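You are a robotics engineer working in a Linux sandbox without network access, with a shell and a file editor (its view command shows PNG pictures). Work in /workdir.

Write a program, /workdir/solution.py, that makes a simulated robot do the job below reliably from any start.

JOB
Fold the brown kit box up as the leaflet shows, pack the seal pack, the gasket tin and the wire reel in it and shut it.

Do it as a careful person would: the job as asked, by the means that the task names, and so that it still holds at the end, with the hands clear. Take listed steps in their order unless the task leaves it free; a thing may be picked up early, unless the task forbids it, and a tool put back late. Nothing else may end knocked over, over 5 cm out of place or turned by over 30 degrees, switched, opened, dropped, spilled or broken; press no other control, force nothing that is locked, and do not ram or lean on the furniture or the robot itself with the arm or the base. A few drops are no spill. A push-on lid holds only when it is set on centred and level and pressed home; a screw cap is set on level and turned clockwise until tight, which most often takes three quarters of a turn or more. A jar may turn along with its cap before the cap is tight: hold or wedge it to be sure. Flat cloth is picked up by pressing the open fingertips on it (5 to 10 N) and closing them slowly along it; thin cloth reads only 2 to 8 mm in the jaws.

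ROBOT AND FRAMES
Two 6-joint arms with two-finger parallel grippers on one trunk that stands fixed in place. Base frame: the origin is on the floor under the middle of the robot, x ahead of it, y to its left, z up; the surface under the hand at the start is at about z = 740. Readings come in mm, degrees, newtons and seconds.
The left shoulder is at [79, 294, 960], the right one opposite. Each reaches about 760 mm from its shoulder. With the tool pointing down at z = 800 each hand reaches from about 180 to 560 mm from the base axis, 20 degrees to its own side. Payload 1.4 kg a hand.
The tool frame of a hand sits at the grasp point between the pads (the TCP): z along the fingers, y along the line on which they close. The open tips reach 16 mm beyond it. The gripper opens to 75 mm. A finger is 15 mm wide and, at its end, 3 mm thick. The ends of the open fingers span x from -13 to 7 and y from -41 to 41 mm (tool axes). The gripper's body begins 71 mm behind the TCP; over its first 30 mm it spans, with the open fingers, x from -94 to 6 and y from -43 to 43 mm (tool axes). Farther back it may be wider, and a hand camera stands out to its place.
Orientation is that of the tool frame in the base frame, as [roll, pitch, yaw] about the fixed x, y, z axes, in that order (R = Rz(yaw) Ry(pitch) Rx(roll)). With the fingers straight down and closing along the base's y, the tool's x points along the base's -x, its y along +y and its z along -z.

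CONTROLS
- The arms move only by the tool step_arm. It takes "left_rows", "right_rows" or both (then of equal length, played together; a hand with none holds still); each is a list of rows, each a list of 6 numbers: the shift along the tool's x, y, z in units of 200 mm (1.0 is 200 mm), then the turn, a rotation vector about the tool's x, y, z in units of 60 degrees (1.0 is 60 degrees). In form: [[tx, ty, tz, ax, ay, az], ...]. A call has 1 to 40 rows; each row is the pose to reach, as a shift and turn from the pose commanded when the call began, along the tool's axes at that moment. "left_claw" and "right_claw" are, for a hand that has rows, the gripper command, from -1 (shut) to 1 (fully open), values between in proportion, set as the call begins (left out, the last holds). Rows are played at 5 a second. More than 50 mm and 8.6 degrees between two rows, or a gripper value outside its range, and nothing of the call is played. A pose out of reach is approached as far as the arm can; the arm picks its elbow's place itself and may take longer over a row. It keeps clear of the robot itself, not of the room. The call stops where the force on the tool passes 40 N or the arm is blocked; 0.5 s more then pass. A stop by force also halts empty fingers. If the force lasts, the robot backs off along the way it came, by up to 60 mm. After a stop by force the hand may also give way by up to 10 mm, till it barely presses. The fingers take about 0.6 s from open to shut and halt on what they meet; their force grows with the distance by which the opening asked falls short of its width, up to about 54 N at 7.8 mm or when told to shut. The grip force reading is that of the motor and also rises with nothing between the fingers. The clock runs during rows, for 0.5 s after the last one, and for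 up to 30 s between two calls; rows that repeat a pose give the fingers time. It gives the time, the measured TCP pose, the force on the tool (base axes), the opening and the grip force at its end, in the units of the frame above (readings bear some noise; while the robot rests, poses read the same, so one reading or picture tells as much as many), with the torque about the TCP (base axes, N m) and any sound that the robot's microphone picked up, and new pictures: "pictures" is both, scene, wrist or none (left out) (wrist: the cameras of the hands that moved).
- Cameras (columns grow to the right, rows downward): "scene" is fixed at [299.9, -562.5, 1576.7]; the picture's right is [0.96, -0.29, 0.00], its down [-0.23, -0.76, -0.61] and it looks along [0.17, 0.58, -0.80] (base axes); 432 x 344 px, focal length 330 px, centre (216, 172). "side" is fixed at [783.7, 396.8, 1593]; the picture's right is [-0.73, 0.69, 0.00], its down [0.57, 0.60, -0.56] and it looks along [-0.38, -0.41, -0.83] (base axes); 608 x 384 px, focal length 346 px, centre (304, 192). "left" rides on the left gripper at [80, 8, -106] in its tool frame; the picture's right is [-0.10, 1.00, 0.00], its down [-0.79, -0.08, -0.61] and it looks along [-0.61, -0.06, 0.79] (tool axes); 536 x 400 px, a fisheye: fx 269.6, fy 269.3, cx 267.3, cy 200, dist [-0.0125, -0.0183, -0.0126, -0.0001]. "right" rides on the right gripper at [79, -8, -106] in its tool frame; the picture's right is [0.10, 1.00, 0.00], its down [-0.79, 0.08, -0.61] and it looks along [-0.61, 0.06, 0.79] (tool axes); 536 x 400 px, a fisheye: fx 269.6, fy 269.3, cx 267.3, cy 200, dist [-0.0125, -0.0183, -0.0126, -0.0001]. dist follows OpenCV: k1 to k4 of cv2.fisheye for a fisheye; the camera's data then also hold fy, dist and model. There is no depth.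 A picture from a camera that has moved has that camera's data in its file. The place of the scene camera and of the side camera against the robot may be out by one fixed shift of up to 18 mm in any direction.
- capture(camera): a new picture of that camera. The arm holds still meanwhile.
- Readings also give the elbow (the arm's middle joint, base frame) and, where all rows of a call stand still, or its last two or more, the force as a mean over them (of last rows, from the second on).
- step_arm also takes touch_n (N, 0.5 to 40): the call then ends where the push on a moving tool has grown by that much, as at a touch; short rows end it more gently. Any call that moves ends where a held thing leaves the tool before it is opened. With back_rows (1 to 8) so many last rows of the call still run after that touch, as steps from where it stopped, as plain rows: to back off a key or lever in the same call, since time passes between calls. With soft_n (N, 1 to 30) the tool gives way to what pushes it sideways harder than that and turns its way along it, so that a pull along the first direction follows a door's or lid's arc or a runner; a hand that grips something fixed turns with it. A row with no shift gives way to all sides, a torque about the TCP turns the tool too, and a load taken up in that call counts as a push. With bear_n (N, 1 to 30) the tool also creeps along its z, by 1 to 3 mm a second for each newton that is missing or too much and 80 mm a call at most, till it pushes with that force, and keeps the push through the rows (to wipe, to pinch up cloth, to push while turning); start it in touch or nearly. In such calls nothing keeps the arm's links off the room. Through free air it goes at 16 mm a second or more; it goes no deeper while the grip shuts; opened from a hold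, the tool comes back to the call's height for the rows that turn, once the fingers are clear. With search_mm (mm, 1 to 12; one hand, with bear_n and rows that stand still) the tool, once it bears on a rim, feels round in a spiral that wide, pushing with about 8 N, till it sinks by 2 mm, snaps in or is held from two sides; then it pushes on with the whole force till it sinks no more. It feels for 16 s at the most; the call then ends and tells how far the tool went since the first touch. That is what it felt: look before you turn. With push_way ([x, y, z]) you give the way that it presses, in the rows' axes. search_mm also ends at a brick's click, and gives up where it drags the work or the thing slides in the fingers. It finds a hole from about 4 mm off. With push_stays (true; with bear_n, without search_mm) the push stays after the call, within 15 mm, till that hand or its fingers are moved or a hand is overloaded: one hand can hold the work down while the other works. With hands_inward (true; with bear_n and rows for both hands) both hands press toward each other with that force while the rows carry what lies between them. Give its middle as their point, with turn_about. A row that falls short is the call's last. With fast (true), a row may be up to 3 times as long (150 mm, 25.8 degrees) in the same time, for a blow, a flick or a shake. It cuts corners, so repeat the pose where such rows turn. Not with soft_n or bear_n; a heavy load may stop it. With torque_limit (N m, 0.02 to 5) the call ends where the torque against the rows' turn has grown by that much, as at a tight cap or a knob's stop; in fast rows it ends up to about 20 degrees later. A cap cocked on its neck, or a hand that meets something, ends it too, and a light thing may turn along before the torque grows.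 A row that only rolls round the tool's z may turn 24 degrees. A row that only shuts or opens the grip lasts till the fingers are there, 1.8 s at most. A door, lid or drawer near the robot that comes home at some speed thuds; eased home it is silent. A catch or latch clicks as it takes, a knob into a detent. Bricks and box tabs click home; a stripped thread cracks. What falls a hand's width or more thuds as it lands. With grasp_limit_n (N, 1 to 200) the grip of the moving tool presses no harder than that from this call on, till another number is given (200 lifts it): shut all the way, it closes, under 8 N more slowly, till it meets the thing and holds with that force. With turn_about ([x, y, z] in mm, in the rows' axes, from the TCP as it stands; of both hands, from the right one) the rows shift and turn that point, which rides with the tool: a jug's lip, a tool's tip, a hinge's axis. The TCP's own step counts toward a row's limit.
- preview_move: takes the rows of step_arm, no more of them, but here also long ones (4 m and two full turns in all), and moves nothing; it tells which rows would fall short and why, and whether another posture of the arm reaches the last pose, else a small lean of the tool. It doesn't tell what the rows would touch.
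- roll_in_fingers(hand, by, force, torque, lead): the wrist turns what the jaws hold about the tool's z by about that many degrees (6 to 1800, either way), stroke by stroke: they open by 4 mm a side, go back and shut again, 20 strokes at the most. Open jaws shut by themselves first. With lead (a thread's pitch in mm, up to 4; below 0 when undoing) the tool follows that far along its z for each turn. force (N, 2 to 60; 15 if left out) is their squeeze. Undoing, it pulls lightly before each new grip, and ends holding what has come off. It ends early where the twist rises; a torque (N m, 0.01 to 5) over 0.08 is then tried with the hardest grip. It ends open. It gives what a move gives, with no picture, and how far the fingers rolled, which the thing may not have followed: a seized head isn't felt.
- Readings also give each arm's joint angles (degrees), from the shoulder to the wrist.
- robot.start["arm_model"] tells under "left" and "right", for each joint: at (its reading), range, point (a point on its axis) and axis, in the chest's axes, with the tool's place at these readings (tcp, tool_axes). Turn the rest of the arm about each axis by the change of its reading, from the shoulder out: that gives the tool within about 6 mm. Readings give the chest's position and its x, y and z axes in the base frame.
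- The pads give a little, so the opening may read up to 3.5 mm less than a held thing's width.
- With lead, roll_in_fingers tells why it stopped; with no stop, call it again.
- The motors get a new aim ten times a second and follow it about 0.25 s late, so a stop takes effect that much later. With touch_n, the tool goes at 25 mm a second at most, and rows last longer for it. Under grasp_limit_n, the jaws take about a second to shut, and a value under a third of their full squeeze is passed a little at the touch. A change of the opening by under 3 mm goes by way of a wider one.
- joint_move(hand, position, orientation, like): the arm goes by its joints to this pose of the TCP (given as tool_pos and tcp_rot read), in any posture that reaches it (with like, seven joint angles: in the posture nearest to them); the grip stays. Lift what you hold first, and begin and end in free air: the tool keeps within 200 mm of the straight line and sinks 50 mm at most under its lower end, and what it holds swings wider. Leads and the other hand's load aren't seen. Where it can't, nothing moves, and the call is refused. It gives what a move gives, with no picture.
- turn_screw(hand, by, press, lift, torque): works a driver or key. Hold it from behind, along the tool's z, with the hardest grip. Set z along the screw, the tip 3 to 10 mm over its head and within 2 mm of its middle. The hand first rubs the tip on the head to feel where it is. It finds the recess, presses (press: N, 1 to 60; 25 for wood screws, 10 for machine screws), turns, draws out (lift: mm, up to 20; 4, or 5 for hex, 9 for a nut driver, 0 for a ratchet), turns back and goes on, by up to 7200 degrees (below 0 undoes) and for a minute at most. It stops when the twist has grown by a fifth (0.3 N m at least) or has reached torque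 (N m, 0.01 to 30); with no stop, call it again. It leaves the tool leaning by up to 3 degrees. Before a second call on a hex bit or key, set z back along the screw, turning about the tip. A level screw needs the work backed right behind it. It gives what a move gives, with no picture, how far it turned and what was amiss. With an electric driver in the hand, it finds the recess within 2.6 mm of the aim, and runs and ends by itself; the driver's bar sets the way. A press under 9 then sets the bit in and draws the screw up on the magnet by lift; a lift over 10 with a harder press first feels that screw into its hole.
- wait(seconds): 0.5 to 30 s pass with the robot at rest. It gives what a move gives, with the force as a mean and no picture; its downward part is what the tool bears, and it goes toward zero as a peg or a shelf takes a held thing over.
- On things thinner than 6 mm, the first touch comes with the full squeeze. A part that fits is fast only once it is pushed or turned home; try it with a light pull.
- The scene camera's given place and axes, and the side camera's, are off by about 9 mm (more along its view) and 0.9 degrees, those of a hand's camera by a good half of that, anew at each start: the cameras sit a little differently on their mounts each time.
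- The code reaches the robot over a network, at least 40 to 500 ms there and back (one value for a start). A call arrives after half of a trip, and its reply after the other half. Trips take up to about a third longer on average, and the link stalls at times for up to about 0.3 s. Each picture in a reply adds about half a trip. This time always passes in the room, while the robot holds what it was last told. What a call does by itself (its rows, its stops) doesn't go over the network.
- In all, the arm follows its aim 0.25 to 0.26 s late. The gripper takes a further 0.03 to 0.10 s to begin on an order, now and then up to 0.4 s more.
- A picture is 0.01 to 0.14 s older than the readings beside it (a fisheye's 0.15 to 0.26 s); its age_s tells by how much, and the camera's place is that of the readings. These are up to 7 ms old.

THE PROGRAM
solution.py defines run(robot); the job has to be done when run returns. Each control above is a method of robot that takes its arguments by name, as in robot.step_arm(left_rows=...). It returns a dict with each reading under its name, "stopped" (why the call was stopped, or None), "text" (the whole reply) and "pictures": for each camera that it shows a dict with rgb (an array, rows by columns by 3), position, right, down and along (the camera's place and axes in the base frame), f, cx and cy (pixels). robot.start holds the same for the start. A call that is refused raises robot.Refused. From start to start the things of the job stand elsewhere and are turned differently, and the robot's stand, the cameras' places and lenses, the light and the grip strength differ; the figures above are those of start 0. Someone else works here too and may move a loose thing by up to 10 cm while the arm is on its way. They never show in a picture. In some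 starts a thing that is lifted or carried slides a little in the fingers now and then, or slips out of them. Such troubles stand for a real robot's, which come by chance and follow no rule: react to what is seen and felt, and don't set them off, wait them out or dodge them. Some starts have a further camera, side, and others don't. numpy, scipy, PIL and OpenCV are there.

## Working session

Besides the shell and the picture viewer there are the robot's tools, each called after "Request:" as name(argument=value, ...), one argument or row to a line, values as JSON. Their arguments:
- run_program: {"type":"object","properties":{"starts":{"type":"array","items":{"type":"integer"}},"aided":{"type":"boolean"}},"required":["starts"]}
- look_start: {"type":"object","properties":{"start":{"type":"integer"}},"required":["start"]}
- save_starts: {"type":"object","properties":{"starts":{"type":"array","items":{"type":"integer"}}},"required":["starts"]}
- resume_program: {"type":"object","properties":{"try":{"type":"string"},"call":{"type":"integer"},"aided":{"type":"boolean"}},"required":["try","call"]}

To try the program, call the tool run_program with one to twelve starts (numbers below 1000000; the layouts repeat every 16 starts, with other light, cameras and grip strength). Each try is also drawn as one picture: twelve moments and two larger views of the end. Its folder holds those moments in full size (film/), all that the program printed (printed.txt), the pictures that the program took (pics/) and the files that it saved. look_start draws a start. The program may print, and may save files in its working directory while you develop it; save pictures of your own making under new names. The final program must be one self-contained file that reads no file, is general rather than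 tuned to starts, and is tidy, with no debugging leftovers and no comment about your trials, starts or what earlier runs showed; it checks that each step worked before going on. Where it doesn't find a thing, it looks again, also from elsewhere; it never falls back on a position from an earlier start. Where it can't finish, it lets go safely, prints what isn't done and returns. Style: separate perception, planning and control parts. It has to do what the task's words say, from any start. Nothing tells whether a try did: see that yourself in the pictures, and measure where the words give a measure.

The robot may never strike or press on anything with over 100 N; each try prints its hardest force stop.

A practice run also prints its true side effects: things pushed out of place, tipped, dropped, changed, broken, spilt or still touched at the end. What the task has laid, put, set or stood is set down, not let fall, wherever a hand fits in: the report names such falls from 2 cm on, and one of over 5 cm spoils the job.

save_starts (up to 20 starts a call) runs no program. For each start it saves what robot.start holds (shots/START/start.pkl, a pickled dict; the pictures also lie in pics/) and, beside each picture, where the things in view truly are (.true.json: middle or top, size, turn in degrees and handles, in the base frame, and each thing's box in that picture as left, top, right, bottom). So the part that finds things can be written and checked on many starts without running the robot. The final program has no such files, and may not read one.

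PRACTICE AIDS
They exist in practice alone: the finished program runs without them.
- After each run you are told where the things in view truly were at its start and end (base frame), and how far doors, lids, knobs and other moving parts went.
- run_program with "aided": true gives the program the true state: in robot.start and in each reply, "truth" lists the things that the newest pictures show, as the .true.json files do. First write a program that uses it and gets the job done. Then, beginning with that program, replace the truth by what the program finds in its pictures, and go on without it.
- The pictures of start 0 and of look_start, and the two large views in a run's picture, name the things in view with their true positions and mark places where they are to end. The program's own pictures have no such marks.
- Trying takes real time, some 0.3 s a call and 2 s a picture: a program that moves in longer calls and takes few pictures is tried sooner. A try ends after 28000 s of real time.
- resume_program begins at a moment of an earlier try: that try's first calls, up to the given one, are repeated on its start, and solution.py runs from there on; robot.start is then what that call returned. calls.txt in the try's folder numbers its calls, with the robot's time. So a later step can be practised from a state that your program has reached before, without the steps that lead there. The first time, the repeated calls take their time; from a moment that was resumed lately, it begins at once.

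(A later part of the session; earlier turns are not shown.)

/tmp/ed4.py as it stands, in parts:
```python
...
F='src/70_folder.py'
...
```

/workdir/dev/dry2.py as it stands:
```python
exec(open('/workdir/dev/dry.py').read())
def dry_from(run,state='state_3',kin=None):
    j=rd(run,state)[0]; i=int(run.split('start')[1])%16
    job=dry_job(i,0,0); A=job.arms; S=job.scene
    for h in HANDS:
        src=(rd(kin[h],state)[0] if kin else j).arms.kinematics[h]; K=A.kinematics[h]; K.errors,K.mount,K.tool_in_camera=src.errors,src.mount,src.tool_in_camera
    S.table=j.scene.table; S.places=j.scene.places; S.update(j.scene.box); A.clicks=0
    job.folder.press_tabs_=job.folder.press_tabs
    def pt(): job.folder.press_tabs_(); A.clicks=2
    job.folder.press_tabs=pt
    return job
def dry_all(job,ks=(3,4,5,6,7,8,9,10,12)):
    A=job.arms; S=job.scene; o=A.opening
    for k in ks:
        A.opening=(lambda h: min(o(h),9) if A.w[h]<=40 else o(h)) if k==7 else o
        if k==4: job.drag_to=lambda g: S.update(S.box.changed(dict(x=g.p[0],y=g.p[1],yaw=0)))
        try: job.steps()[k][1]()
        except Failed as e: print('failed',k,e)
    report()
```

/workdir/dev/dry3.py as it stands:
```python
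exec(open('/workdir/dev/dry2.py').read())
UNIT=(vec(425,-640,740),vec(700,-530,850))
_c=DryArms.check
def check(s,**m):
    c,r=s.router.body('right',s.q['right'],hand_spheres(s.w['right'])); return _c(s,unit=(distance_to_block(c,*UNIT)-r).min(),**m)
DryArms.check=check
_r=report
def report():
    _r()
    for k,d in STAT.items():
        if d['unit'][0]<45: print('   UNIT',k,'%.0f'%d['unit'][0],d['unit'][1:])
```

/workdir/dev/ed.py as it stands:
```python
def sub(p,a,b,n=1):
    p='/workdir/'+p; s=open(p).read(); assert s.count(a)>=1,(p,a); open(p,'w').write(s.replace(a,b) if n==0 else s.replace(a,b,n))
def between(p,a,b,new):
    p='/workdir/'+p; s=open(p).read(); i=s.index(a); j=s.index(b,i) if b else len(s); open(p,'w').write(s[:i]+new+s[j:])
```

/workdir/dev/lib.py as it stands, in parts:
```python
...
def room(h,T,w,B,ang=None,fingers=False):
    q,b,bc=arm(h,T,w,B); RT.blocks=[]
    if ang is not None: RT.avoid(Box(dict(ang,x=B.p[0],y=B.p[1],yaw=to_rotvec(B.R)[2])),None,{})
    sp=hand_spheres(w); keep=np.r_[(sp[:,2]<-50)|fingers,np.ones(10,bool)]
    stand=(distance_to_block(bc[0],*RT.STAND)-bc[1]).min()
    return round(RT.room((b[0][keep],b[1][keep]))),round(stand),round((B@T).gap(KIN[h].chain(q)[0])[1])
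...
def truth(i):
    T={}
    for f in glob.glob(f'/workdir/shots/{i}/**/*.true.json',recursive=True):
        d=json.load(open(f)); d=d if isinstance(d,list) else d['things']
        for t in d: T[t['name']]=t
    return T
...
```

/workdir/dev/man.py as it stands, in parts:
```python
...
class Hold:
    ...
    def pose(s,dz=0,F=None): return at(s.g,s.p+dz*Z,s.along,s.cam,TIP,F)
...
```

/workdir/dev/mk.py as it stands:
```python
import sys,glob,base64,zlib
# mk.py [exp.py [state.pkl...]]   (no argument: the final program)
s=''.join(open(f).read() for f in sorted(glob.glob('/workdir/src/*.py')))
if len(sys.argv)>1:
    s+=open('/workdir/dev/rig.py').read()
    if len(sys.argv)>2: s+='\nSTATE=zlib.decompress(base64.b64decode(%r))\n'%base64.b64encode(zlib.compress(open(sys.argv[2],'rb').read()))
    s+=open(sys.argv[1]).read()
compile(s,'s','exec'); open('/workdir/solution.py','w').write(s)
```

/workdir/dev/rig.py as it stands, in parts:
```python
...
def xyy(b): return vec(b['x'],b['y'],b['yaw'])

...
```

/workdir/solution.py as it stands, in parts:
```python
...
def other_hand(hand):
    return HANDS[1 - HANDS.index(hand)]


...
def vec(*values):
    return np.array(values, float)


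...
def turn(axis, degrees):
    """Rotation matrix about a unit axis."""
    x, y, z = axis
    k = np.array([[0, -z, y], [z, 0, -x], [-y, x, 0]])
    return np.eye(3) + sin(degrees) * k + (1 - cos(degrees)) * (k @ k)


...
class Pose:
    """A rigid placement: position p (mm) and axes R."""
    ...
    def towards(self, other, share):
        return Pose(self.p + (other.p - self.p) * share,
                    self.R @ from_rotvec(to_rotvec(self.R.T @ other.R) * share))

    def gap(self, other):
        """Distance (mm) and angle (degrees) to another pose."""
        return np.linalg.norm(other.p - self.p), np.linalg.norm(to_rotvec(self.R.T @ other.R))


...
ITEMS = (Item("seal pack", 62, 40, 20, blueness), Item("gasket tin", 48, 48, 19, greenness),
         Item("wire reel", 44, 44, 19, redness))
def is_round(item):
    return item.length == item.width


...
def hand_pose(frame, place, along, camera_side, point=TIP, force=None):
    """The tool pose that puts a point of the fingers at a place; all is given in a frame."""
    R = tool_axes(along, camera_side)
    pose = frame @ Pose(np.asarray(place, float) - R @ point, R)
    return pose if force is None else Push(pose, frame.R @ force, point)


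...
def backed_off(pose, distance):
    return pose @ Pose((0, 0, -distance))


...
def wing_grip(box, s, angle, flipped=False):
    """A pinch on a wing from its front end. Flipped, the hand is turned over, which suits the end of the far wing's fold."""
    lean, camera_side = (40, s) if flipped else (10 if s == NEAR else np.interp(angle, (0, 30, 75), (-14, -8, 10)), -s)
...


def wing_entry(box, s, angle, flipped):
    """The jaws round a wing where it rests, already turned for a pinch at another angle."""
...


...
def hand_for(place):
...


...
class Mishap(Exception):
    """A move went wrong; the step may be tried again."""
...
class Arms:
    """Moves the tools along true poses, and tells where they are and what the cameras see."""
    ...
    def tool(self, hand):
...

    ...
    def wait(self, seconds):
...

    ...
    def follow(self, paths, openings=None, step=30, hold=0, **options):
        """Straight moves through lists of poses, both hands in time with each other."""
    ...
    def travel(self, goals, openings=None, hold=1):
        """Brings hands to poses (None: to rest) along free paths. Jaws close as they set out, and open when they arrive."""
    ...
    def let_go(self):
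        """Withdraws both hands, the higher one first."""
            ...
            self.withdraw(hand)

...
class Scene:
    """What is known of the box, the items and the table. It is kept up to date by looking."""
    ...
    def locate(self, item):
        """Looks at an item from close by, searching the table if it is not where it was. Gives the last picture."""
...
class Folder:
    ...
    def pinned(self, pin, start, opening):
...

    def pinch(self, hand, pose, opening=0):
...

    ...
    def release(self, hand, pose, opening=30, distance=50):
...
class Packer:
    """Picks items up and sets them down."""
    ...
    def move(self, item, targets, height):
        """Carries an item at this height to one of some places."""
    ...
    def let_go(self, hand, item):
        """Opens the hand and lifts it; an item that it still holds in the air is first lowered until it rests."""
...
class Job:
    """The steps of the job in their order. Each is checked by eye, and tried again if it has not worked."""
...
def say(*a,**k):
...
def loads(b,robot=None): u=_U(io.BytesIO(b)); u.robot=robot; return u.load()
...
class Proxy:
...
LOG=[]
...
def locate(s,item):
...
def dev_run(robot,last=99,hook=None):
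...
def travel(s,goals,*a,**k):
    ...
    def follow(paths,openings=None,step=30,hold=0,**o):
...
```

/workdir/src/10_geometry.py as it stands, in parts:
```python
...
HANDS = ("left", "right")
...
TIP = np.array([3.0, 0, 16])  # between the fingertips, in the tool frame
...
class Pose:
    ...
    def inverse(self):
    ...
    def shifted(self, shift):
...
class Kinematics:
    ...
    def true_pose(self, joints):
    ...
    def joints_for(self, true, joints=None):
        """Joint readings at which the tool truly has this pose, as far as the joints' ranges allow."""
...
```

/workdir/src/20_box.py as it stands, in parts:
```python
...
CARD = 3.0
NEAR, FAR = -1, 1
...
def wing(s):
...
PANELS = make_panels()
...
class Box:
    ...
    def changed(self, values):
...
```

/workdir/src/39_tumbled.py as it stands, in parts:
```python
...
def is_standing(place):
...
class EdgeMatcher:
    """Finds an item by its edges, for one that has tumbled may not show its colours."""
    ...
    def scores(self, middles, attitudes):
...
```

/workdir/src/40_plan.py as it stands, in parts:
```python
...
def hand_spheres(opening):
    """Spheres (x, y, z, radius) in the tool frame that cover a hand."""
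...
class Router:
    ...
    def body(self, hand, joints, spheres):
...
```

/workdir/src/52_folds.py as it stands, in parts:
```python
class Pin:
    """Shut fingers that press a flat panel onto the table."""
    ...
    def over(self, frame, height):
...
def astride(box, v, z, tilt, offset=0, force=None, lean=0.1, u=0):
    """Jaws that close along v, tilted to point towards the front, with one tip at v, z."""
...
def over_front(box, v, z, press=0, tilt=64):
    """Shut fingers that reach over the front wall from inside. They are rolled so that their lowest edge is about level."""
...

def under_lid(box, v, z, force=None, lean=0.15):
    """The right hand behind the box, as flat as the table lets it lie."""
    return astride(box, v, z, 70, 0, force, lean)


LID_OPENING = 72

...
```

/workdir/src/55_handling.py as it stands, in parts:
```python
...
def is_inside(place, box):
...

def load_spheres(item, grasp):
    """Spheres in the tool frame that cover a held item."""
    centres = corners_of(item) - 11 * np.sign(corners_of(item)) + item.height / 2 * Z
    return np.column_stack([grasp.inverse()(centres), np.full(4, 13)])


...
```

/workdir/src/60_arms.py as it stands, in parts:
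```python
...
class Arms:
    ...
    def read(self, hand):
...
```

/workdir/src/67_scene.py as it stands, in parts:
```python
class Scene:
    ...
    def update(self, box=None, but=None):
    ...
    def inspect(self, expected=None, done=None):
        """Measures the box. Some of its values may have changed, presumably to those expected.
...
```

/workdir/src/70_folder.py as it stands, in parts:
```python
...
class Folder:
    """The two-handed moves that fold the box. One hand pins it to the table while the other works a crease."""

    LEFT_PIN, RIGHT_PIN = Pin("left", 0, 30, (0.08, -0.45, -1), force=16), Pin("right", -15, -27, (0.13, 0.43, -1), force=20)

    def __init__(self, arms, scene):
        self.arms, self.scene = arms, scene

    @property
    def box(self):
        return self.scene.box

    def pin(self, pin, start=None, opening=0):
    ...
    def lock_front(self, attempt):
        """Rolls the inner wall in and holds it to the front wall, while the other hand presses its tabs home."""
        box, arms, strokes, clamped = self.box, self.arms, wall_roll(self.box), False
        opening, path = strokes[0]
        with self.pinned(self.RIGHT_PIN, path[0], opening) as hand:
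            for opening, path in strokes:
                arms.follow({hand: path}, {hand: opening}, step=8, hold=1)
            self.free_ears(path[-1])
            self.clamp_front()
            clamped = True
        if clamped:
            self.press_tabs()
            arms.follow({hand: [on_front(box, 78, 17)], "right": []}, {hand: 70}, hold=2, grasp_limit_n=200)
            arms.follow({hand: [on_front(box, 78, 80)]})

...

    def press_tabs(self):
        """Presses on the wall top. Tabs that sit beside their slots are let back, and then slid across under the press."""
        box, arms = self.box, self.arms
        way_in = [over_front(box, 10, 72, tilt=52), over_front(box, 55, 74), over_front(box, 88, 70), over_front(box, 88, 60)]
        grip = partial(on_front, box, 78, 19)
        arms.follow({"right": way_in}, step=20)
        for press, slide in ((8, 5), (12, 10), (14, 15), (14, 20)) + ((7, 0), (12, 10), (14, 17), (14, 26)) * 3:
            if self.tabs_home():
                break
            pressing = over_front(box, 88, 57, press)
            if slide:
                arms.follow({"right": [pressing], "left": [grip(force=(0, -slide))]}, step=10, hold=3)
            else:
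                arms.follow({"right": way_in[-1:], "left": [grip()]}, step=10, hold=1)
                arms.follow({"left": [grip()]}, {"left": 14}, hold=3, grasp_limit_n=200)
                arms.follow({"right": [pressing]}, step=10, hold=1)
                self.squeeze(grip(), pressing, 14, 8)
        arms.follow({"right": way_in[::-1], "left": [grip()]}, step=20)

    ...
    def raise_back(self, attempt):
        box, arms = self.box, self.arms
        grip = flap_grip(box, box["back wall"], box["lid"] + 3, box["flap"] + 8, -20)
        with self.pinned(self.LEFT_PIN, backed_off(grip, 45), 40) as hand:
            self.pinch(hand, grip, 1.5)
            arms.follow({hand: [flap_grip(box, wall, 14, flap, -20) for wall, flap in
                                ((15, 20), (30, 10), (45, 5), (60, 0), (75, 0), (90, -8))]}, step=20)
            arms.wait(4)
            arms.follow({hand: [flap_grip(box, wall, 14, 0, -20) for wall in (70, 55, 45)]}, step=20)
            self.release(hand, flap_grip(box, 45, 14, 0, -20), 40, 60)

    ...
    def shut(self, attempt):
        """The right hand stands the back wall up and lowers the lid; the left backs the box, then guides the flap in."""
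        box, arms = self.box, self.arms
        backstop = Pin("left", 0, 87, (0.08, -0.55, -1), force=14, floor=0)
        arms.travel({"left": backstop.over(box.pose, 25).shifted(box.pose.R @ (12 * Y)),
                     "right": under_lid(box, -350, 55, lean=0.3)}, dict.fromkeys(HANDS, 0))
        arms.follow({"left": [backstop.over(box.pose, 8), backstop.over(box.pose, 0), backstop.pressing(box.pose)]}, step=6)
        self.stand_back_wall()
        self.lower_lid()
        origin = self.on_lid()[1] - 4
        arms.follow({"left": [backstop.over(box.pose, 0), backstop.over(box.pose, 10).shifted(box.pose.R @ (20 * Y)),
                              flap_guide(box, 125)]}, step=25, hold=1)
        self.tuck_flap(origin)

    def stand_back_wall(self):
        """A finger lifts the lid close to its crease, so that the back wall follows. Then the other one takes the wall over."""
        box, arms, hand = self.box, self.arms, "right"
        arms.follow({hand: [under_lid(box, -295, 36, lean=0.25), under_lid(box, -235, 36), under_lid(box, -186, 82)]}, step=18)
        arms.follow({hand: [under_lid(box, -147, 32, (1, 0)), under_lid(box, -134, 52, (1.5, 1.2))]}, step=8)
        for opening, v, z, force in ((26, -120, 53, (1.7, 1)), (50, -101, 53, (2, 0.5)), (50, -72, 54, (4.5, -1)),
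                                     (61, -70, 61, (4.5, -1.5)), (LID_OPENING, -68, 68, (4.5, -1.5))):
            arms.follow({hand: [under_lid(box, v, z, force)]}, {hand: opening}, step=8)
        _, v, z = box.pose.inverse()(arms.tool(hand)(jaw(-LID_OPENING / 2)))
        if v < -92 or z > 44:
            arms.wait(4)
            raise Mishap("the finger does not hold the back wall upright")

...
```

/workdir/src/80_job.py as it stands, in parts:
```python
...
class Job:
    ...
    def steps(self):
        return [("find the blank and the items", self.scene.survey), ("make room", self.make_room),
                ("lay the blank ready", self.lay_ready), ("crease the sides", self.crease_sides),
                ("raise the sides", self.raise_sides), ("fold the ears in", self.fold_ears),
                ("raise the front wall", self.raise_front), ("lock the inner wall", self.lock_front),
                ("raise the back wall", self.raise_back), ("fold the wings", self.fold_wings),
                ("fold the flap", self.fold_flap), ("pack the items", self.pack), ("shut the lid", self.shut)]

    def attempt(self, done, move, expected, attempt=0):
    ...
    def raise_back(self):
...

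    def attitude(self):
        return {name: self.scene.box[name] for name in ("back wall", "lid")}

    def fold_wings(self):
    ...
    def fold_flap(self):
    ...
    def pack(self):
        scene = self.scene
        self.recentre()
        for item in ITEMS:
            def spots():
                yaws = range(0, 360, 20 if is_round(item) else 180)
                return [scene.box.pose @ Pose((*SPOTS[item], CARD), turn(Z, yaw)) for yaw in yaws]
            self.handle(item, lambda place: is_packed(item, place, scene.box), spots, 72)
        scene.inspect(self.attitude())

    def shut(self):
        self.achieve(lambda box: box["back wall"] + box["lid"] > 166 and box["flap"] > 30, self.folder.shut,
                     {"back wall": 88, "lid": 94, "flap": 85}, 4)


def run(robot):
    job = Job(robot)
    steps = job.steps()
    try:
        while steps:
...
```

```bash
cd /workdir; cat > /tmp/p.py <<'E'
exec(open('/workdir/dev/ed.py').read())
between('src/52_folds.py','def under_lid','LID_OPENING = 72','''def under_lid(box, v, z, force=None):
    """The right hand behind the box, as flat as the table lets it lie."""
    return astride(box, v, z, 70, 0, force, 0.15)


def way_under_lid(box):
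    """It begins close behind the flap and steeper, which keeps the wrist off what stands beside the work place."""
    rear = min(box.pose.inverse()(box.panels["flap"](PANELS["flap"].outline))[:, 1].min(), -270)
    return [astride(box, rear - 20, 40, 55, lean=0.25), astride(box, rear + 10, 24, 62, lean=0.2),
            under_lid(box, -235, 36), under_lid(box, -186, 82)]


''')
sub('src/70_folder.py','''"right": under_lid(box, -350, 55, lean=0.3)}''','''"right": way_under_lid(box)[0]}''')
sub('src/70_folder.py','''[under_lid(box, -295, 36, lean=0.25), under_lid(box, -235, 36), under_lid(box, -186, 82)]''','way_under_lid(box)[1:]')
sub('src/70_folder.py','''    LEFT_PIN, RIGHT_PIN = Pin("left", 0, 30, (0.08, -0.45, -1), force=16), Pin("right", -15, -27, (0.13, 0.43, -1), force=20)
''','''    RIGHT_PIN = Pin("right", -15, -27, (0.13, 0.43, -1), force=20)
''')
sub('src/70_folder.py','self.LEFT_PIN','left_pin(box, self.scene.places)',0)
sub('src/55_handling.py','def load_spheres(','''def left_pin(box, places):
    """The left hand pins the base, or else the first item that lies on it."""
    spots = [(*box.pose.inverse()(place.p)[:2], item.height) for item, place in places.items() if is_inside(place, box)]
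    u, v, height = spots[0] if spots else (0, 30, 0)
    return Pin("left", u, v, (0.08, -0.45, -1), force=16, floor=CARD + height)


def load_spheres(''')
sub('src/70_folder.py','self.press_tabs()','self.press_tabs(14 - 2 * (attempt % 2))')
sub('src/70_folder.py','def press_tabs(self):','def press_tabs(self, hardest):')
sub('src/70_folder.py','over_front(box, 88, 57, press)','over_front(box, 88, 57, min(press, hardest))')
sub('src/80_job.py','''    def attitude(self):
        return {name: self.scene.box[name] for name in ("back wall", "lid")}
''','''    def attitude(self, *others):
        return {name: self.scene.box[name] for name in ("back wall", "lid", *others)}
''')
sub('src/80_job.py','''spots, 72)
        scene.inspect(self.attitude())
''','''spots, 72)

    def check_lid(self):
        """Folds the wings and the flap again if something has knocked them open."""
        def ready(box):
            return min(box[wing(NEAR)], box[wing(FAR)]) > 65 and box["flap"] > 30
        self.scene.inspect(self.attitude(wing(NEAR), wing(FAR), "flap"), ready)
        if not ready(self.scene.box):
            self.raise_back()
            self.fold_wings()
            self.fold_flap()
''')
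sub('src/80_job.py','''("pack the items", self.pack), ("shut the lid", self.shut)]''','''("pack the items", self.pack),
                ("check the lid", self.check_lid), ("shut the lid", self.shut)]''')
sub('dev/dry2.py','def pt(): job.folder.press_tabs_()','def pt(h): job.folder.press_tabs_(h)')
sub('dev/dry2.py','9,10,12)','9,10,13)')
E
python3 /tmp/p.py; cat > /tmp/q.py <<'E'
exec(open('/workdir/dev/dry3.py').read())
for run in sys.argv[1:]:
  for bw,lid,dy,dyaw in ((6,22,0,0),(2,6,0,0),(6,22,-35,0),(6,22,0,6),(6,22,0,-5),(7,90,0,0)):
    job=dry_from(run,'state_12'); S=job.scene; b=S.box
    S.update(b.changed({'back wall':bw,'lid':lid,'y':b['y']+dy,'yaw':b['yaw']+dyaw})); print(run,bw,lid,xyy(S.box)); S.inspect()
    with suppress(Mishap): job.folder.shut(0)
    report()
E
python3 /tmp/q.py 074_start66 072_start31 > /tmp/q0.txt & python3 /tmp/q.py 072_start20 072_start42 | grep -v MISHAP; wait; grep -v MISHAP /tmp/q0.txt
```

```text
072_start20 6 22 [414.5  14.3  -5.4]
   shut {'trav': '-3@267:t19/21'}
072_start20 2 6 [414.5  14.3  -5.4]
   UNIT shut 21 (267, 't20/21')
072_start20 6 22 [414.5 -20.7  -5.4]
   shut {'trav': '-3@267:t17/19'}
   UNIT shut 16 (267, 't18/19')
072_start20 6 22 [414.5  14.3   0.6]
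   shut {'trav': '-3@267:t17/19'}
072_start20 6 22 [414.5  14.3 -10.4]
   shut {'trav': '-1@267:t19/21'}
072_start20 7 90 [414.5  14.3  -5.4]
   shut {'trav': '-3@267:t11/13'}
072_start42 6 22 [465.8  -5.1  -2.9]
   shut {'trav': '-3@267:t17/19'}
   UNIT shut 31 (267, 't18/19')
072_start42 2 6 [465.8  -5.1  -2.9]
   UNIT shut 1 (267, 't18/19')
072_start42 6 22 [465.8 -40.1  -2.9]
   shut {'trav': '-3@267:t17/19'}
   UNIT shut -3 (267, 't18/19')
072_start42 6 22 [465.8  -5.1   3.1]
   shut {'trav': '-3@267:t19/21'}
   UNIT shut 30 (267, 't20/21')
072_start42 6 22 [465.8  -5.1  -7.9]
   shut {'trav': '-3@267:t17/19'}
   UNIT shut 35 (267, 't18/19')
072_start42 7 90 [465.8  -5.1  -2.9]
   shut {'trav': '-3@267:t11/13'}
   UNIT shut 33 (267, 't12/13')
074_start66 6 22 [425.   23.8  -1.1]
   shut {'trav': '-2@267:t18/20'}
074_start66 2 6 [425.   23.8  -1.1]
   UNIT shut 28 (267, 't18/19')
074_start66 6 22 [425.  -11.2  -1.1]
   shut {'trav': '-3@267:t17/19'}
   UNIT shut 22 (267, 't18/19')
074_start66 6 22 [425.   23.8   4.9]
   shut {'trav': '-3@267:t18/20'}
074_start66 6 22 [425.   23.8  -6.1]
   shut {'trav': '-3@267:t19/21'}
074_start66 7 90 [425.   23.8  -1.1]
   shut {'trav': '-2@267:t12/14'}
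072_start31 6 22 [410.9  17.4  -4. ]
   shut {'trav': '-2@267:t19/21'}
072_start31 2 6 [410.9  17.4  -4. ]
   UNIT shut 16 (267, 't21/22')
072_start31 6 22 [410.9 -17.6  -4. ]
   shut {'trav': '-3@267:t17/19'}
   UNIT shut 11 (267, 't18/19')
072_start31 6 22 [410.9  17.4   2. ]
   shut {'trav': '-3@267:t18/20'}
072_start31 6 22 [410.9  17.4  -9. ]
   shut {'trav': '-1@267:t19/21'}
072_start31 7 90 [410.9  17.4  -4. ]
   shut {'trav': '-2@267:t11/13'}
```

```bash
cd /workdir; cat > /tmp/q.py <<'E'
exec(open('/workdir/dev/dry3.py').read())
for run in sys.argv[1:]:
  for bw,lid in ((6,22),(2,6)):
    job=dry_from(run,'state_12'); S=job.scene; b=S.box; A=job.arms
    S.update(b.changed({'back wall':bw,'lid':lid})); S.inspect(); box=S.box
    backstop = Pin("left", 0, 87, (0.08, -0.55, -1), force=14, floor=0)
    g={"left": backstop.over(box.pose, 25).shifted(box.pose.R @ (12 * Y)),"right": way_under_lid(box)[0]}
    plan=A.router.plan(A.q,{h:A.kinematics[h].joints_for(p) for h,p in g.items()},{h:hand_spheres(0) for h in HANDS})
    for h in HANDS:
        print(h,[(round(A.router.room(A.router.body(h,q,hand_spheres(0)))),*box.pose.inverse()(A.kinematics[h].true_pose(q)(TIP)).round().astype(int).tolist()) for q in plan[h][-7:]])
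    print([round(A.router.room(A.router.body('right',A.kinematics['right'].joints_for(p),hand_spheres(0)))) for p in way_under_lid(box)])
E
python3 /tmp/q.py 072_start20
```

```text
left [(82, -32, 32, 127), (63, -22, 48, 114), (46, -14, 64, 101), (34, -7, 81, 88), (28, 0, 99, 75), (12, 1, 99, 50), (12, 0, 99, 25)]
right [(32, -6, -284, 150), (34, -1, -292, 148), (21, 2, -292, 126), (19, 4, -293, 104), (22, 4, -293, 82), (27, 3, -292, 61), (34, 0, -291, 40)]
[34, 17, 14, -13]
left [(49, -56, 109, 94), (40, -45, 106, 84), (30, -35, 104, 74), (21, -26, 102, 62), (15, -16, 101, 51), (13, -8, 100, 38), (12, 0, 99, 25)]
right [(25, 16, -276, 80), (19, 12, -288, 81), (20, 8, -299, 83), (26, 4, -310, 85), (34, -1, -321, 89), (19, 1, -321, 64), (22, 0, -321, 40)]
[22, 3, -9, 12]
```

```bash
cd /workdir; cat > dev/e_stress.py <<'E'
DROP=[None]; PACKING=[None]
_play=Arms.play
def play(s,commands,openings,step,hold,options):
    h=next(iter(commands))
    if DROP[0] is None or step!=48 or not len(s.loads[h]): return _play(s,commands,openings,step,hold,options)
    rng,B=DROP[0]; DROP[0]=None; P=[s.commanded[h]]+commands[h]; d=s.tool(h).p-s.read(h).p; c=[]; wide=rng.choice((20,20,200))
    for k in range(len(P)-1):
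        for t in np.arange(0,1,.05):
            p=P[k].towards(P[k+1],t); u,v,z=B.inverse()(p.p+d)
            if abs(max(abs(u)-86,v-80))<wide: c.append((k,p,vec(u,v,z)))
    if not c: return _play(s,commands,openings,step,hold,options)
    k,p,uvz=c[rng.integers(len(c))]; say('DROP at',uvz)
    _play(s,{h:P[1:k+1]+[p]},{},step,0,{}); _play(s,{h:[p]},{h:75},step,2,{})
    raise Mishap('dropped')
Arms.play=play
_handle=Job.handle
def handle(s,item,*a):
    if PACKING[0]: DROP[0]=PACKING[0],s.scene.box.pose
    try: _handle(s,item,*a)
    except Failed as e:
        if not PACKING[0]: raise
        s.arms.robot.capture(camera='scene'); t=s.arms.robot.truth[item.name]; say('FAILED',e,vec(*t['centre']),t.get('tilt',0))
    DROP[0]=None
Job.handle=handle
_cl=Scene.close_look
def close_look(s,item,guess):
    c,p,m=_cl(s,item,guess); t=s.arms.robot.truth[item.name]
    if len(c)>1: say('  close',len(LOG),guess.p[:2],'->',p and p(item.height/2*Z),'%.2f'%m,'standing' if p and is_standing(p) else '','true',vec(*t['centre']),'tilt',t.get('tilt',0))
    return c,p,m
Scene.close_look=close_look
_cf=EdgeMatcher.confirms
def confirms(s,place):
    say('  confirm %.2f'%s.scores(place(s.item.height/2*Z)+[vec(x,y,0) for x in range(-6,7) for y in range(-6,7)],[place.R]).max()); return _cf(s,place)
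EdgeMatcher.confirms=confirms
_tp=Packer.topple
def topple(s,item): say('  TOPPLE',item.name); _tp(s,item)
Packer.topple=topple
def tumble(job):
    A=job.arms; S=job.scene; rng=np.random.default_rng(int(abs(S.box['x'])*1000))
    def flip(hand,p,h0,h1):
        m=1 if hand=='left' else -1
        def at(lean,z): return hand_pose(Pose(p),(0,0,z),turn(X,m*lean)@-Z,turn(X,m*lean)@(m*Y),(0,0,6))
        a=-42
        A.travel({hand:at(a,h0/2+60),other_hand(hand):None},{hand:75})
        A.follow({hand:[at(a,h0/2+2)]},step=12,hold=2); A.follow({hand:[at(a,h0/2+2)]},{hand:0},hold=5,grasp_limit_n=40)
        A.follow({hand:[at(a,45),at(0,45),at(a+80,45),at(a+80,h1/2+2)]},step=10,hold=2)
        A.follow({hand:[at(a+80,h1/2+2)]},{hand:75},hold=3,grasp_limit_n=200); A.follow({hand:[at(a+80,110)]},step=15)
    for item in [ITEMS[k] for k in rng.permutation(3)[:2]]:
        home=S.places[item]; hand=hand_for(home); m=1 if hand=='left' else -1; long=rng.integers(2)
        try:
            job.packer.move(item,[S.box.pose@Pose((0,40 if m>0 else -200,CARD),turn(Z,y)) for y in ((0,180) if long else (90,-90))],35); S.locate(item); p=S.places[item].p+CARD*Z
            say('FLIP',item.name,long)
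            h=item.width if is_round(item) or long else item.length
            flip(hand,p,item.height,h)
        except Mishap: A.let_go()
        try:
            S.locate(item)
            job.handle(item,lambda q:q.gap(home)[0]<15,lambda:[Pose(home.p,turn(Z,y)@home.R) for y in range(0,360,30 if is_round(item) else 180)],35)
        except Failed as e: say('FAILED',e); raise
    S.inspect()
def start_drops(job): PACKING[0]=np.random.default_rng(int(abs(job.scene.box['x'])*1000))
def open_wing(job):
    rng=PACKING[0]; PACKING[0]=None; S=job.scene; F=job.folder; A=job.arms; S.inspect(job.attitude(wing(NEAR),wing(FAR),'flap')); box=S.box; s=rng.choice((NEAR,FAR,0))
    if not s or box['back wall']+box['lid']<24: return
    say('OPEN WING',s); now=box[wing(s)]; e=wing_entry(box,s,now,False)
    with F.pinned(left_pin(box,S.places),backed_off(e,70),36) as hand:
        A.follow({hand:[e]},step=15); F.pinch(hand,e); end=20 if s==NEAR else 10
        A.follow({hand:[wing_grip(box,s,a) for a in np.linspace(now,end,6)]},step=13); A.wait(2); F.release(hand,wing_grip(box,s,40),30,70)
def run(robot):
    steps=Job.steps
    Job.steps=lambda s: steps(s)[:3]+[('tumble',lambda: tumble(s))]+steps(s)[3:11]+[('drops',lambda: start_drops(s))]+steps(s)[11:12]+[('open',lambda: open_wing(s))]+steps(s)[12:]
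    dev_run(robot)
E
cp dev/e_stress.py dev/e.py; python3 dev/mk.py dev/e.py; python3 -m pyflakes solution.py 2>/dev/null | head; df -h /workdir | tail -1
```

```text
/dev/vda        252G   11G   72G  13% /
```

Request:
run_program(
  starts=[75,76,77,78,79,80,82,84,85,86],
  aided=true,
)

```text
start 75: the program ran to its end; ended at 1836 s after 768 calls; force stops 0; side effects: kit reel on the floor; reg torn was pushed out of place; kit reel was dropped, not set down; picture: runs/075_start75/film.png
truly, at the start (base frame, mm): brown kit box middle [325.0, -53.0, 741.0], turned -160.0 degrees; seal pack middle [272.0, 235.0, 750.0], turned 14.0 degrees; brown kit box inside top [325.0, -54.0, 743.0], turned -160.0 degrees; gasket tin middle [443.0, 264.0, 749.0], turned -27.0 degrees; wire reel middle [350.0, -468.0, 749.0], turned 81.0 degrees; brown kit box inner wall middle [269.0, 99.0, 741.0], turned to 0.0 degrees (shut 90.0, open 0.0); brown kit box wall top middle [278.0, 73.0, 741.0], turned to -0.0 degrees (shut 90.0, open 0.0); brown kit box front wall middle [288.0, 47.0, 741.0], turned to -0.0 degrees (shut 90.0, open 0.0); brown kit box left front ear middle [392.0, 86.0, 741.0], turned to -0.0 degrees (shut 90.0, open 0.0); brown kit box right back ear middle [257.0, -190.0, 741.0], turned to 0.0 degrees (shut 90.0, open 0.0); brown kit box back wall middle [361.0, -153.0, 741.0], turned to -0.0 degrees (shut 90.0, open 0.0); brown kit box right side middle [220.0, -91.0, 741.0], turned to 0.0 degrees (shut 90.0, open 0.0); brown kit box right lid wing middle [302.0, -285.0, 741.0], turned to 0.0 degrees (shut 90.0, open 0.0); brown kit box lid middle [396.0, -247.0, 741.0], turned to 0.0 degrees (shut 90.0, open 0.0); brown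 kit box right front ear middle [183.0, 10.0, 741.0], turned to -0.0 degrees (shut 90.0, open 0.0); brown kit box left side middle [429.0, -15.0, 741.0], turned to 0.0 degrees (shut 90.0, open 0.0)
truly, at the end (base frame, mm): brown kit box middle [408.0, 69.0, 741.0], turned 169.0 degrees; seal pack middle [378.0, 102.0, 753.0], turned -11.0 degrees; brown kit box inside top [408.0, 67.0, 743.0], turned 169.0 degrees; gasket tin middle [451.0, 90.0, 752.0], turned 34.0 degrees; brown kit box wall top middle [424.0, 146.0, 791.0], turned to 77.9 degrees (shut 90.0, open 0.0); brown kit box front wall middle [425.0, 149.0, 766.0], turned to 89.6 degrees (shut 90.0, open 0.0); brown kit box inner wall middle [423.0, 142.0, 768.0], turned to 101.1 degrees (shut 90.0, open 0.0); brown kit box lid flap middle [422.0, 138.0, 767.0], turned to 86.2 degrees (shut 90.0, open 0.0); brown kit box left front ear middle [480.0, 135.0, 766.0], turned to 89.6 degrees (shut 90.0, open 0.0); brown kit box right front ear middle [368.0, 157.0, 766.0], turned to 89.6 degrees (shut 90.0, open 0.0); brown kit box lid middle [407.0, 62.0, 789.0], turned to 93.6 degrees (shut 90.0, open 0.0); brown kit box back wall middle [392.0, -12.0, 766.0], turned to 87.5 degrees (shut 90.0, open 0.0); brown kit box left lid wing middle [489.0, 48.0, 770.0], turned to 87.9 degrees (shut 90.0, open 0.0); brown kit box left side middle [493.0, 52.0, 766.0], turned to 89.7 degrees (shut 90.0, open 0.0); brown kit box right back ear middle [335.0, 4.0, 766.0], turned to 89.6 degrees (shut 90.0, open 0.0); brown kit box right lid wing middle [327.0, 81.0, 770.0], turned to 91.0 degrees (shut 90.0, open 0.0)
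truly, parts that move: brown kit box inner wall turns from 90 (shut) to 0 (open) degrees: 0 at the start, 0 to 112.3 on the way, 101.1 at the end; brown kit box wall top turns from 90 (shut) to 0 (open) degrees: -0 at the start, -0.3 to 80.2 on the way, 77.9 at the end; brown kit box front wall turns from 90 (shut) to 0 (open) degrees: -0 at the start, -0.1 to 92.7 on the way, 89.6 at the end; brown kit box left front ear turns from 90 (shut) to 0 (open) degrees: -0 at the start, -2.5 to 147.4 on the way, 89.6 at the end; brown kit box right back ear turns from 90 (shut) to 0 (open) degrees: 0 at the start, -7.2 to 155.1 on the way, 89.6 at the end; brown kit box back wall turns from 90 (shut) to 0 (open) degrees: -0 at the start, -0 to 90.6 on the way, 87.5 at the end; brown kit box right side turns from 90 (shut) to 0 (open) degrees: 0 at the start, 0 to 138 on the way, 89 at the end; brown kit box right lid wing turns from 90 (shut) to 0 (open) degrees: 0 at the start, 0 to 154.4 on the way, 91 at the end
reached 17

start 76: the program ran to its end; ended at 1526 s after 686 calls; force stops 0; side effects: kit seals was dropped, not set down; picture: runs/075_start76/film.png
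truly, at the start (base frame, mm): brown kit box middle [424.0, 27.0, 741.0], turned -175.0 degrees; seal pack middle [353.0, 302.0, 750.0], turned 137.0 degrees; brown kit box inside top [425.0, 25.0, 743.0], turned -175.0 degrees; gasket tin middle [560.0, 323.0, 749.0], turned 17.0 degrees; wire reel middle [328.0, -396.0, 749.0], turned -145.0 degrees; brown kit box right back ear middle [322.0, -88.0, 741.0], turned to 0.0 degrees (shut 90.0, open 0.0); brown kit box right lid wing middle [341.0, -191.0, 741.0], turned to 0.0 degrees (shut 90.0, open 0.0); brown kit box back wall middle [433.0, -79.0, 741.0], turned to -0.0 degrees (shut 90.0, open 0.0); brown kit box right side middle [314.0, 18.0, 741.0], turned to 0.0 degrees (shut 90.0, open 0.0); brown kit box lid middle [441.0, -180.0, 741.0], turned to 0.0 degrees (shut 90.0, open 0.0); brown kit box right front ear middle [305.0, 125.0, 741.0], turned to -0.0 degrees (shut 90.0, open 0.0); brown kit box inner wall middle [411.0, 188.0, 741.0], turned to 0.0 degrees (shut 90.0, open 0.0); brown kit box wall top middle [414.0, 160.0, 741.0], turned to -0.0 degrees (shut 90.0, open 0.0); brown kit box front wall middle [416.0, 133.0, 741.0], turned to -0.0 degrees (shut 90.0, open 0.0); brown kit box lid flap middle [449.0, -276.0, 741.0], turned to 0.0 degrees (shut 90.0, open 0.0); brown kit box left back ear middle [544.0, -70.0, 741.0], turned to 0.0 degrees (shut 90.0, open 0.0)
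truly, at the end (base frame, mm): brown kit box middle [421.0, 37.0, 741.0], turned 172.0 degrees; seal pack middle [456.0, 130.0, 760.0], turned 173.0 degrees; brown kit box inside top [421.0, 35.0, 743.0], turned 172.0 degrees; gasket tin middle [462.0, 64.0, 752.0], turned 72.0 degrees; wire reel middle [424.0, 1.0, 752.0], turned -87.0 degrees; brown kit box wall top middle [432.0, 115.0, 790.0], turned to 93.7 degrees (shut 90.0, open 0.0); brown kit box front wall middle [432.0, 118.0, 766.0], turned to 89.4 degrees (shut 90.0, open 0.0); brown kit box inner wall middle [431.0, 111.0, 766.0], turned to 85.5 degrees (shut 90.0, open 0.0); brown kit box lid flap middle [431.0, 106.0, 764.0], turned to 85.1 degrees (shut 90.0, open 0.0); brown kit box left front ear middle [489.0, 107.0, 766.0], turned to 89.6 degrees (shut 90.0, open 0.0); brown kit box right front ear middle [375.0, 122.0, 766.0], turned to 89.6 degrees (shut 90.0, open 0.0); brown kit box lid middle [421.0, 30.0, 787.0], turned to 94.6 degrees (shut 90.0, open 0.0); brown kit box left lid wing middle [502.0, 21.0, 769.0], turned to 89.9 degrees (shut 90.0, open 0.0); brown kit box left side middle [507.0, 25.0, 766.0], turned to 89.7 degrees (shut 90.0, open 0.0); brown kit box back wall middle [410.0, -45.0, 766.0], turned to 87.6 degrees (shut 90.0, open 0.0); brown kit box right lid wing middle [340.0, 43.0, 768.0], turned to 91.2 degrees (shut 90.0, open 0.0)
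truly, parts that move: brown kit box right back ear turns from 90 (shut) to 0 (open) degrees: 0 at the start, -4.7 to 155.3 on the way, 89.5 at the end; brown kit box right lid wing turns from 90 (shut) to 0 (open) degrees: 0 at the start, 0 to 154.9 on the way, 91.2 at the end; brown kit box back wall turns from 90 (shut) to 0 (open) degrees: -0 at the start, -2.6 to 90.6 on the way, 87.6 at the end; brown kit box right side turns from 90 (shut) to 0 (open) degrees: 0 at the start, 0 to 136.8 on the way, 89.4 at the end; brown kit box lid turns from 90 (shut) to 0 (open) degrees: 0 at the start, 0 to 94.6 on the way, 94.6 at the end; brown kit box right front ear turns from 90 (shut) to 0 (open) degrees: -0 at the start, -4.7 to 147.3 on the way, 89.6 at the end; brown kit box inner wall turns from 90 (shut) to 0 (open) degrees: 0 at the start, 0 to 107.4 on the way, 85.5 at the end; brown kit box wall top turns from 90 (shut) to 0 (open) degrees: -0 at the start, -0 to 94.6 on the way, 93.7 at the end
reached 17

start 77: the program ran to its end; ended at 1538 s after 607 calls; force stops 0; side effects: none; picture: runs/075_start77/film.png
truly, at the start (base frame, mm): brown kit box middle [422.0, 47.0, 741.0], turned 166.0 degrees; seal pack middle [370.0, 352.0, 750.0], turned 1.0 degrees; brown kit box inside top [421.0, 45.0, 743.0], turned 166.0 degrees; gasket tin middle [512.0, 305.0, 749.0], turned 82.0 degrees; wire reel middle [478.0, -500.0, 749.0], turned -43.0 degrees; brown kit box right front ear middle [340.0, 178.0, 741.0], turned to -0.0 degrees (shut 90.0, open 0.0); brown kit box front wall middle [447.0, 150.0, 741.0], turned to -0.0 degrees (shut 90.0, open 0.0); brown kit box wall top middle [454.0, 177.0, 741.0], turned to -0.0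 degrees (shut 90.0, open 0.0); brown kit box inner wall middle [461.0, 204.0, 741.0], turned to -0.0 degrees (shut 90.0, open 0.0); brown kit box right side middle [314.0, 74.0, 741.0], turned to -0.0 degrees (shut 90.0, open 0.0); brown kit box right lid wing middle [273.0, -133.0, 741.0], turned to 0.0 degrees (shut 90.0, open 0.0); brown kit box lid middle [372.0, -154.0, 741.0], turned to -0.0 degrees (shut 90.0, open 0.0); brown kit box right back ear middle [289.0, -29.0, 741.0], turned to 0.0 degrees (shut 90.0, open 0.0); brown kit box back wall middle [396.0, -56.0, 741.0], turned to -0.0 degrees (shut 90.0, open 0.0); brown kit box lid flap middle [349.0, -248.0, 741.0], turned to 0.0 degrees (shut 90.0, open 0.0); brown kit box left lid wing middle [469.0, -182.0, 741.0], turned to 0.0 degrees (shut 90.0, open 0.0)
truly, at the end (base frame, mm): brown kit box middle [431.0, 65.0, 741.0], turned 173.0 degrees; brown kit box inside top [431.0, 64.0, 743.0], turned 173.0 degrees; wire reel middle [437.0, 29.0, 752.0], turned -180.0 degrees; brown kit box wall top middle [440.0, 143.0, 791.0], turned to 81.0 degrees (shut 90.0, open 0.0); brown kit box front wall middle [440.0, 147.0, 766.0], turned to 89.5 degrees (shut 90.0, open 0.0); brown kit box inner wall middle [440.0, 140.0, 767.0], turned to 98.2 degrees (shut 90.0, open 0.0); brown kit box left front ear middle [497.0, 136.0, 766.0], turned to 89.6 degrees (shut 90.0, open 0.0); brown kit box lid flap middle [439.0, 135.0, 764.0], turned to 84.8 degrees (shut 90.0, open 0.0); brown kit box right front ear middle [383.0, 150.0, 766.0], turned to 89.6 degrees (shut 90.0, open 0.0); brown kit box lid middle [430.0, 58.0, 787.0], turned to 94.7 degrees (shut 90.0, open 0.0); brown kit box left lid wing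 middle [511.0, 51.0, 768.0], turned to 92.0 degrees (shut 90.0, open 0.0); brown kit box left side middle [517.0, 55.0, 766.0], turned to 89.7 degrees (shut 90.0, open 0.0); brown kit box back wall middle [421.0, -17.0, 766.0], turned to 87.6 degrees (shut 90.0, open 0.0); brown kit box right back ear middle [363.0, -6.0, 766.0], turned to 89.5 degrees (shut 90.0, open 0.0); brown kit box right lid wing middle [350.0, 70.0, 768.0], turned to 92.0 degrees (shut 90.0, open 0.0); brown kit box left back ear middle [480.0, -19.0, 766.0], turned to 89.6 degrees (shut 90.0, open 0.0)
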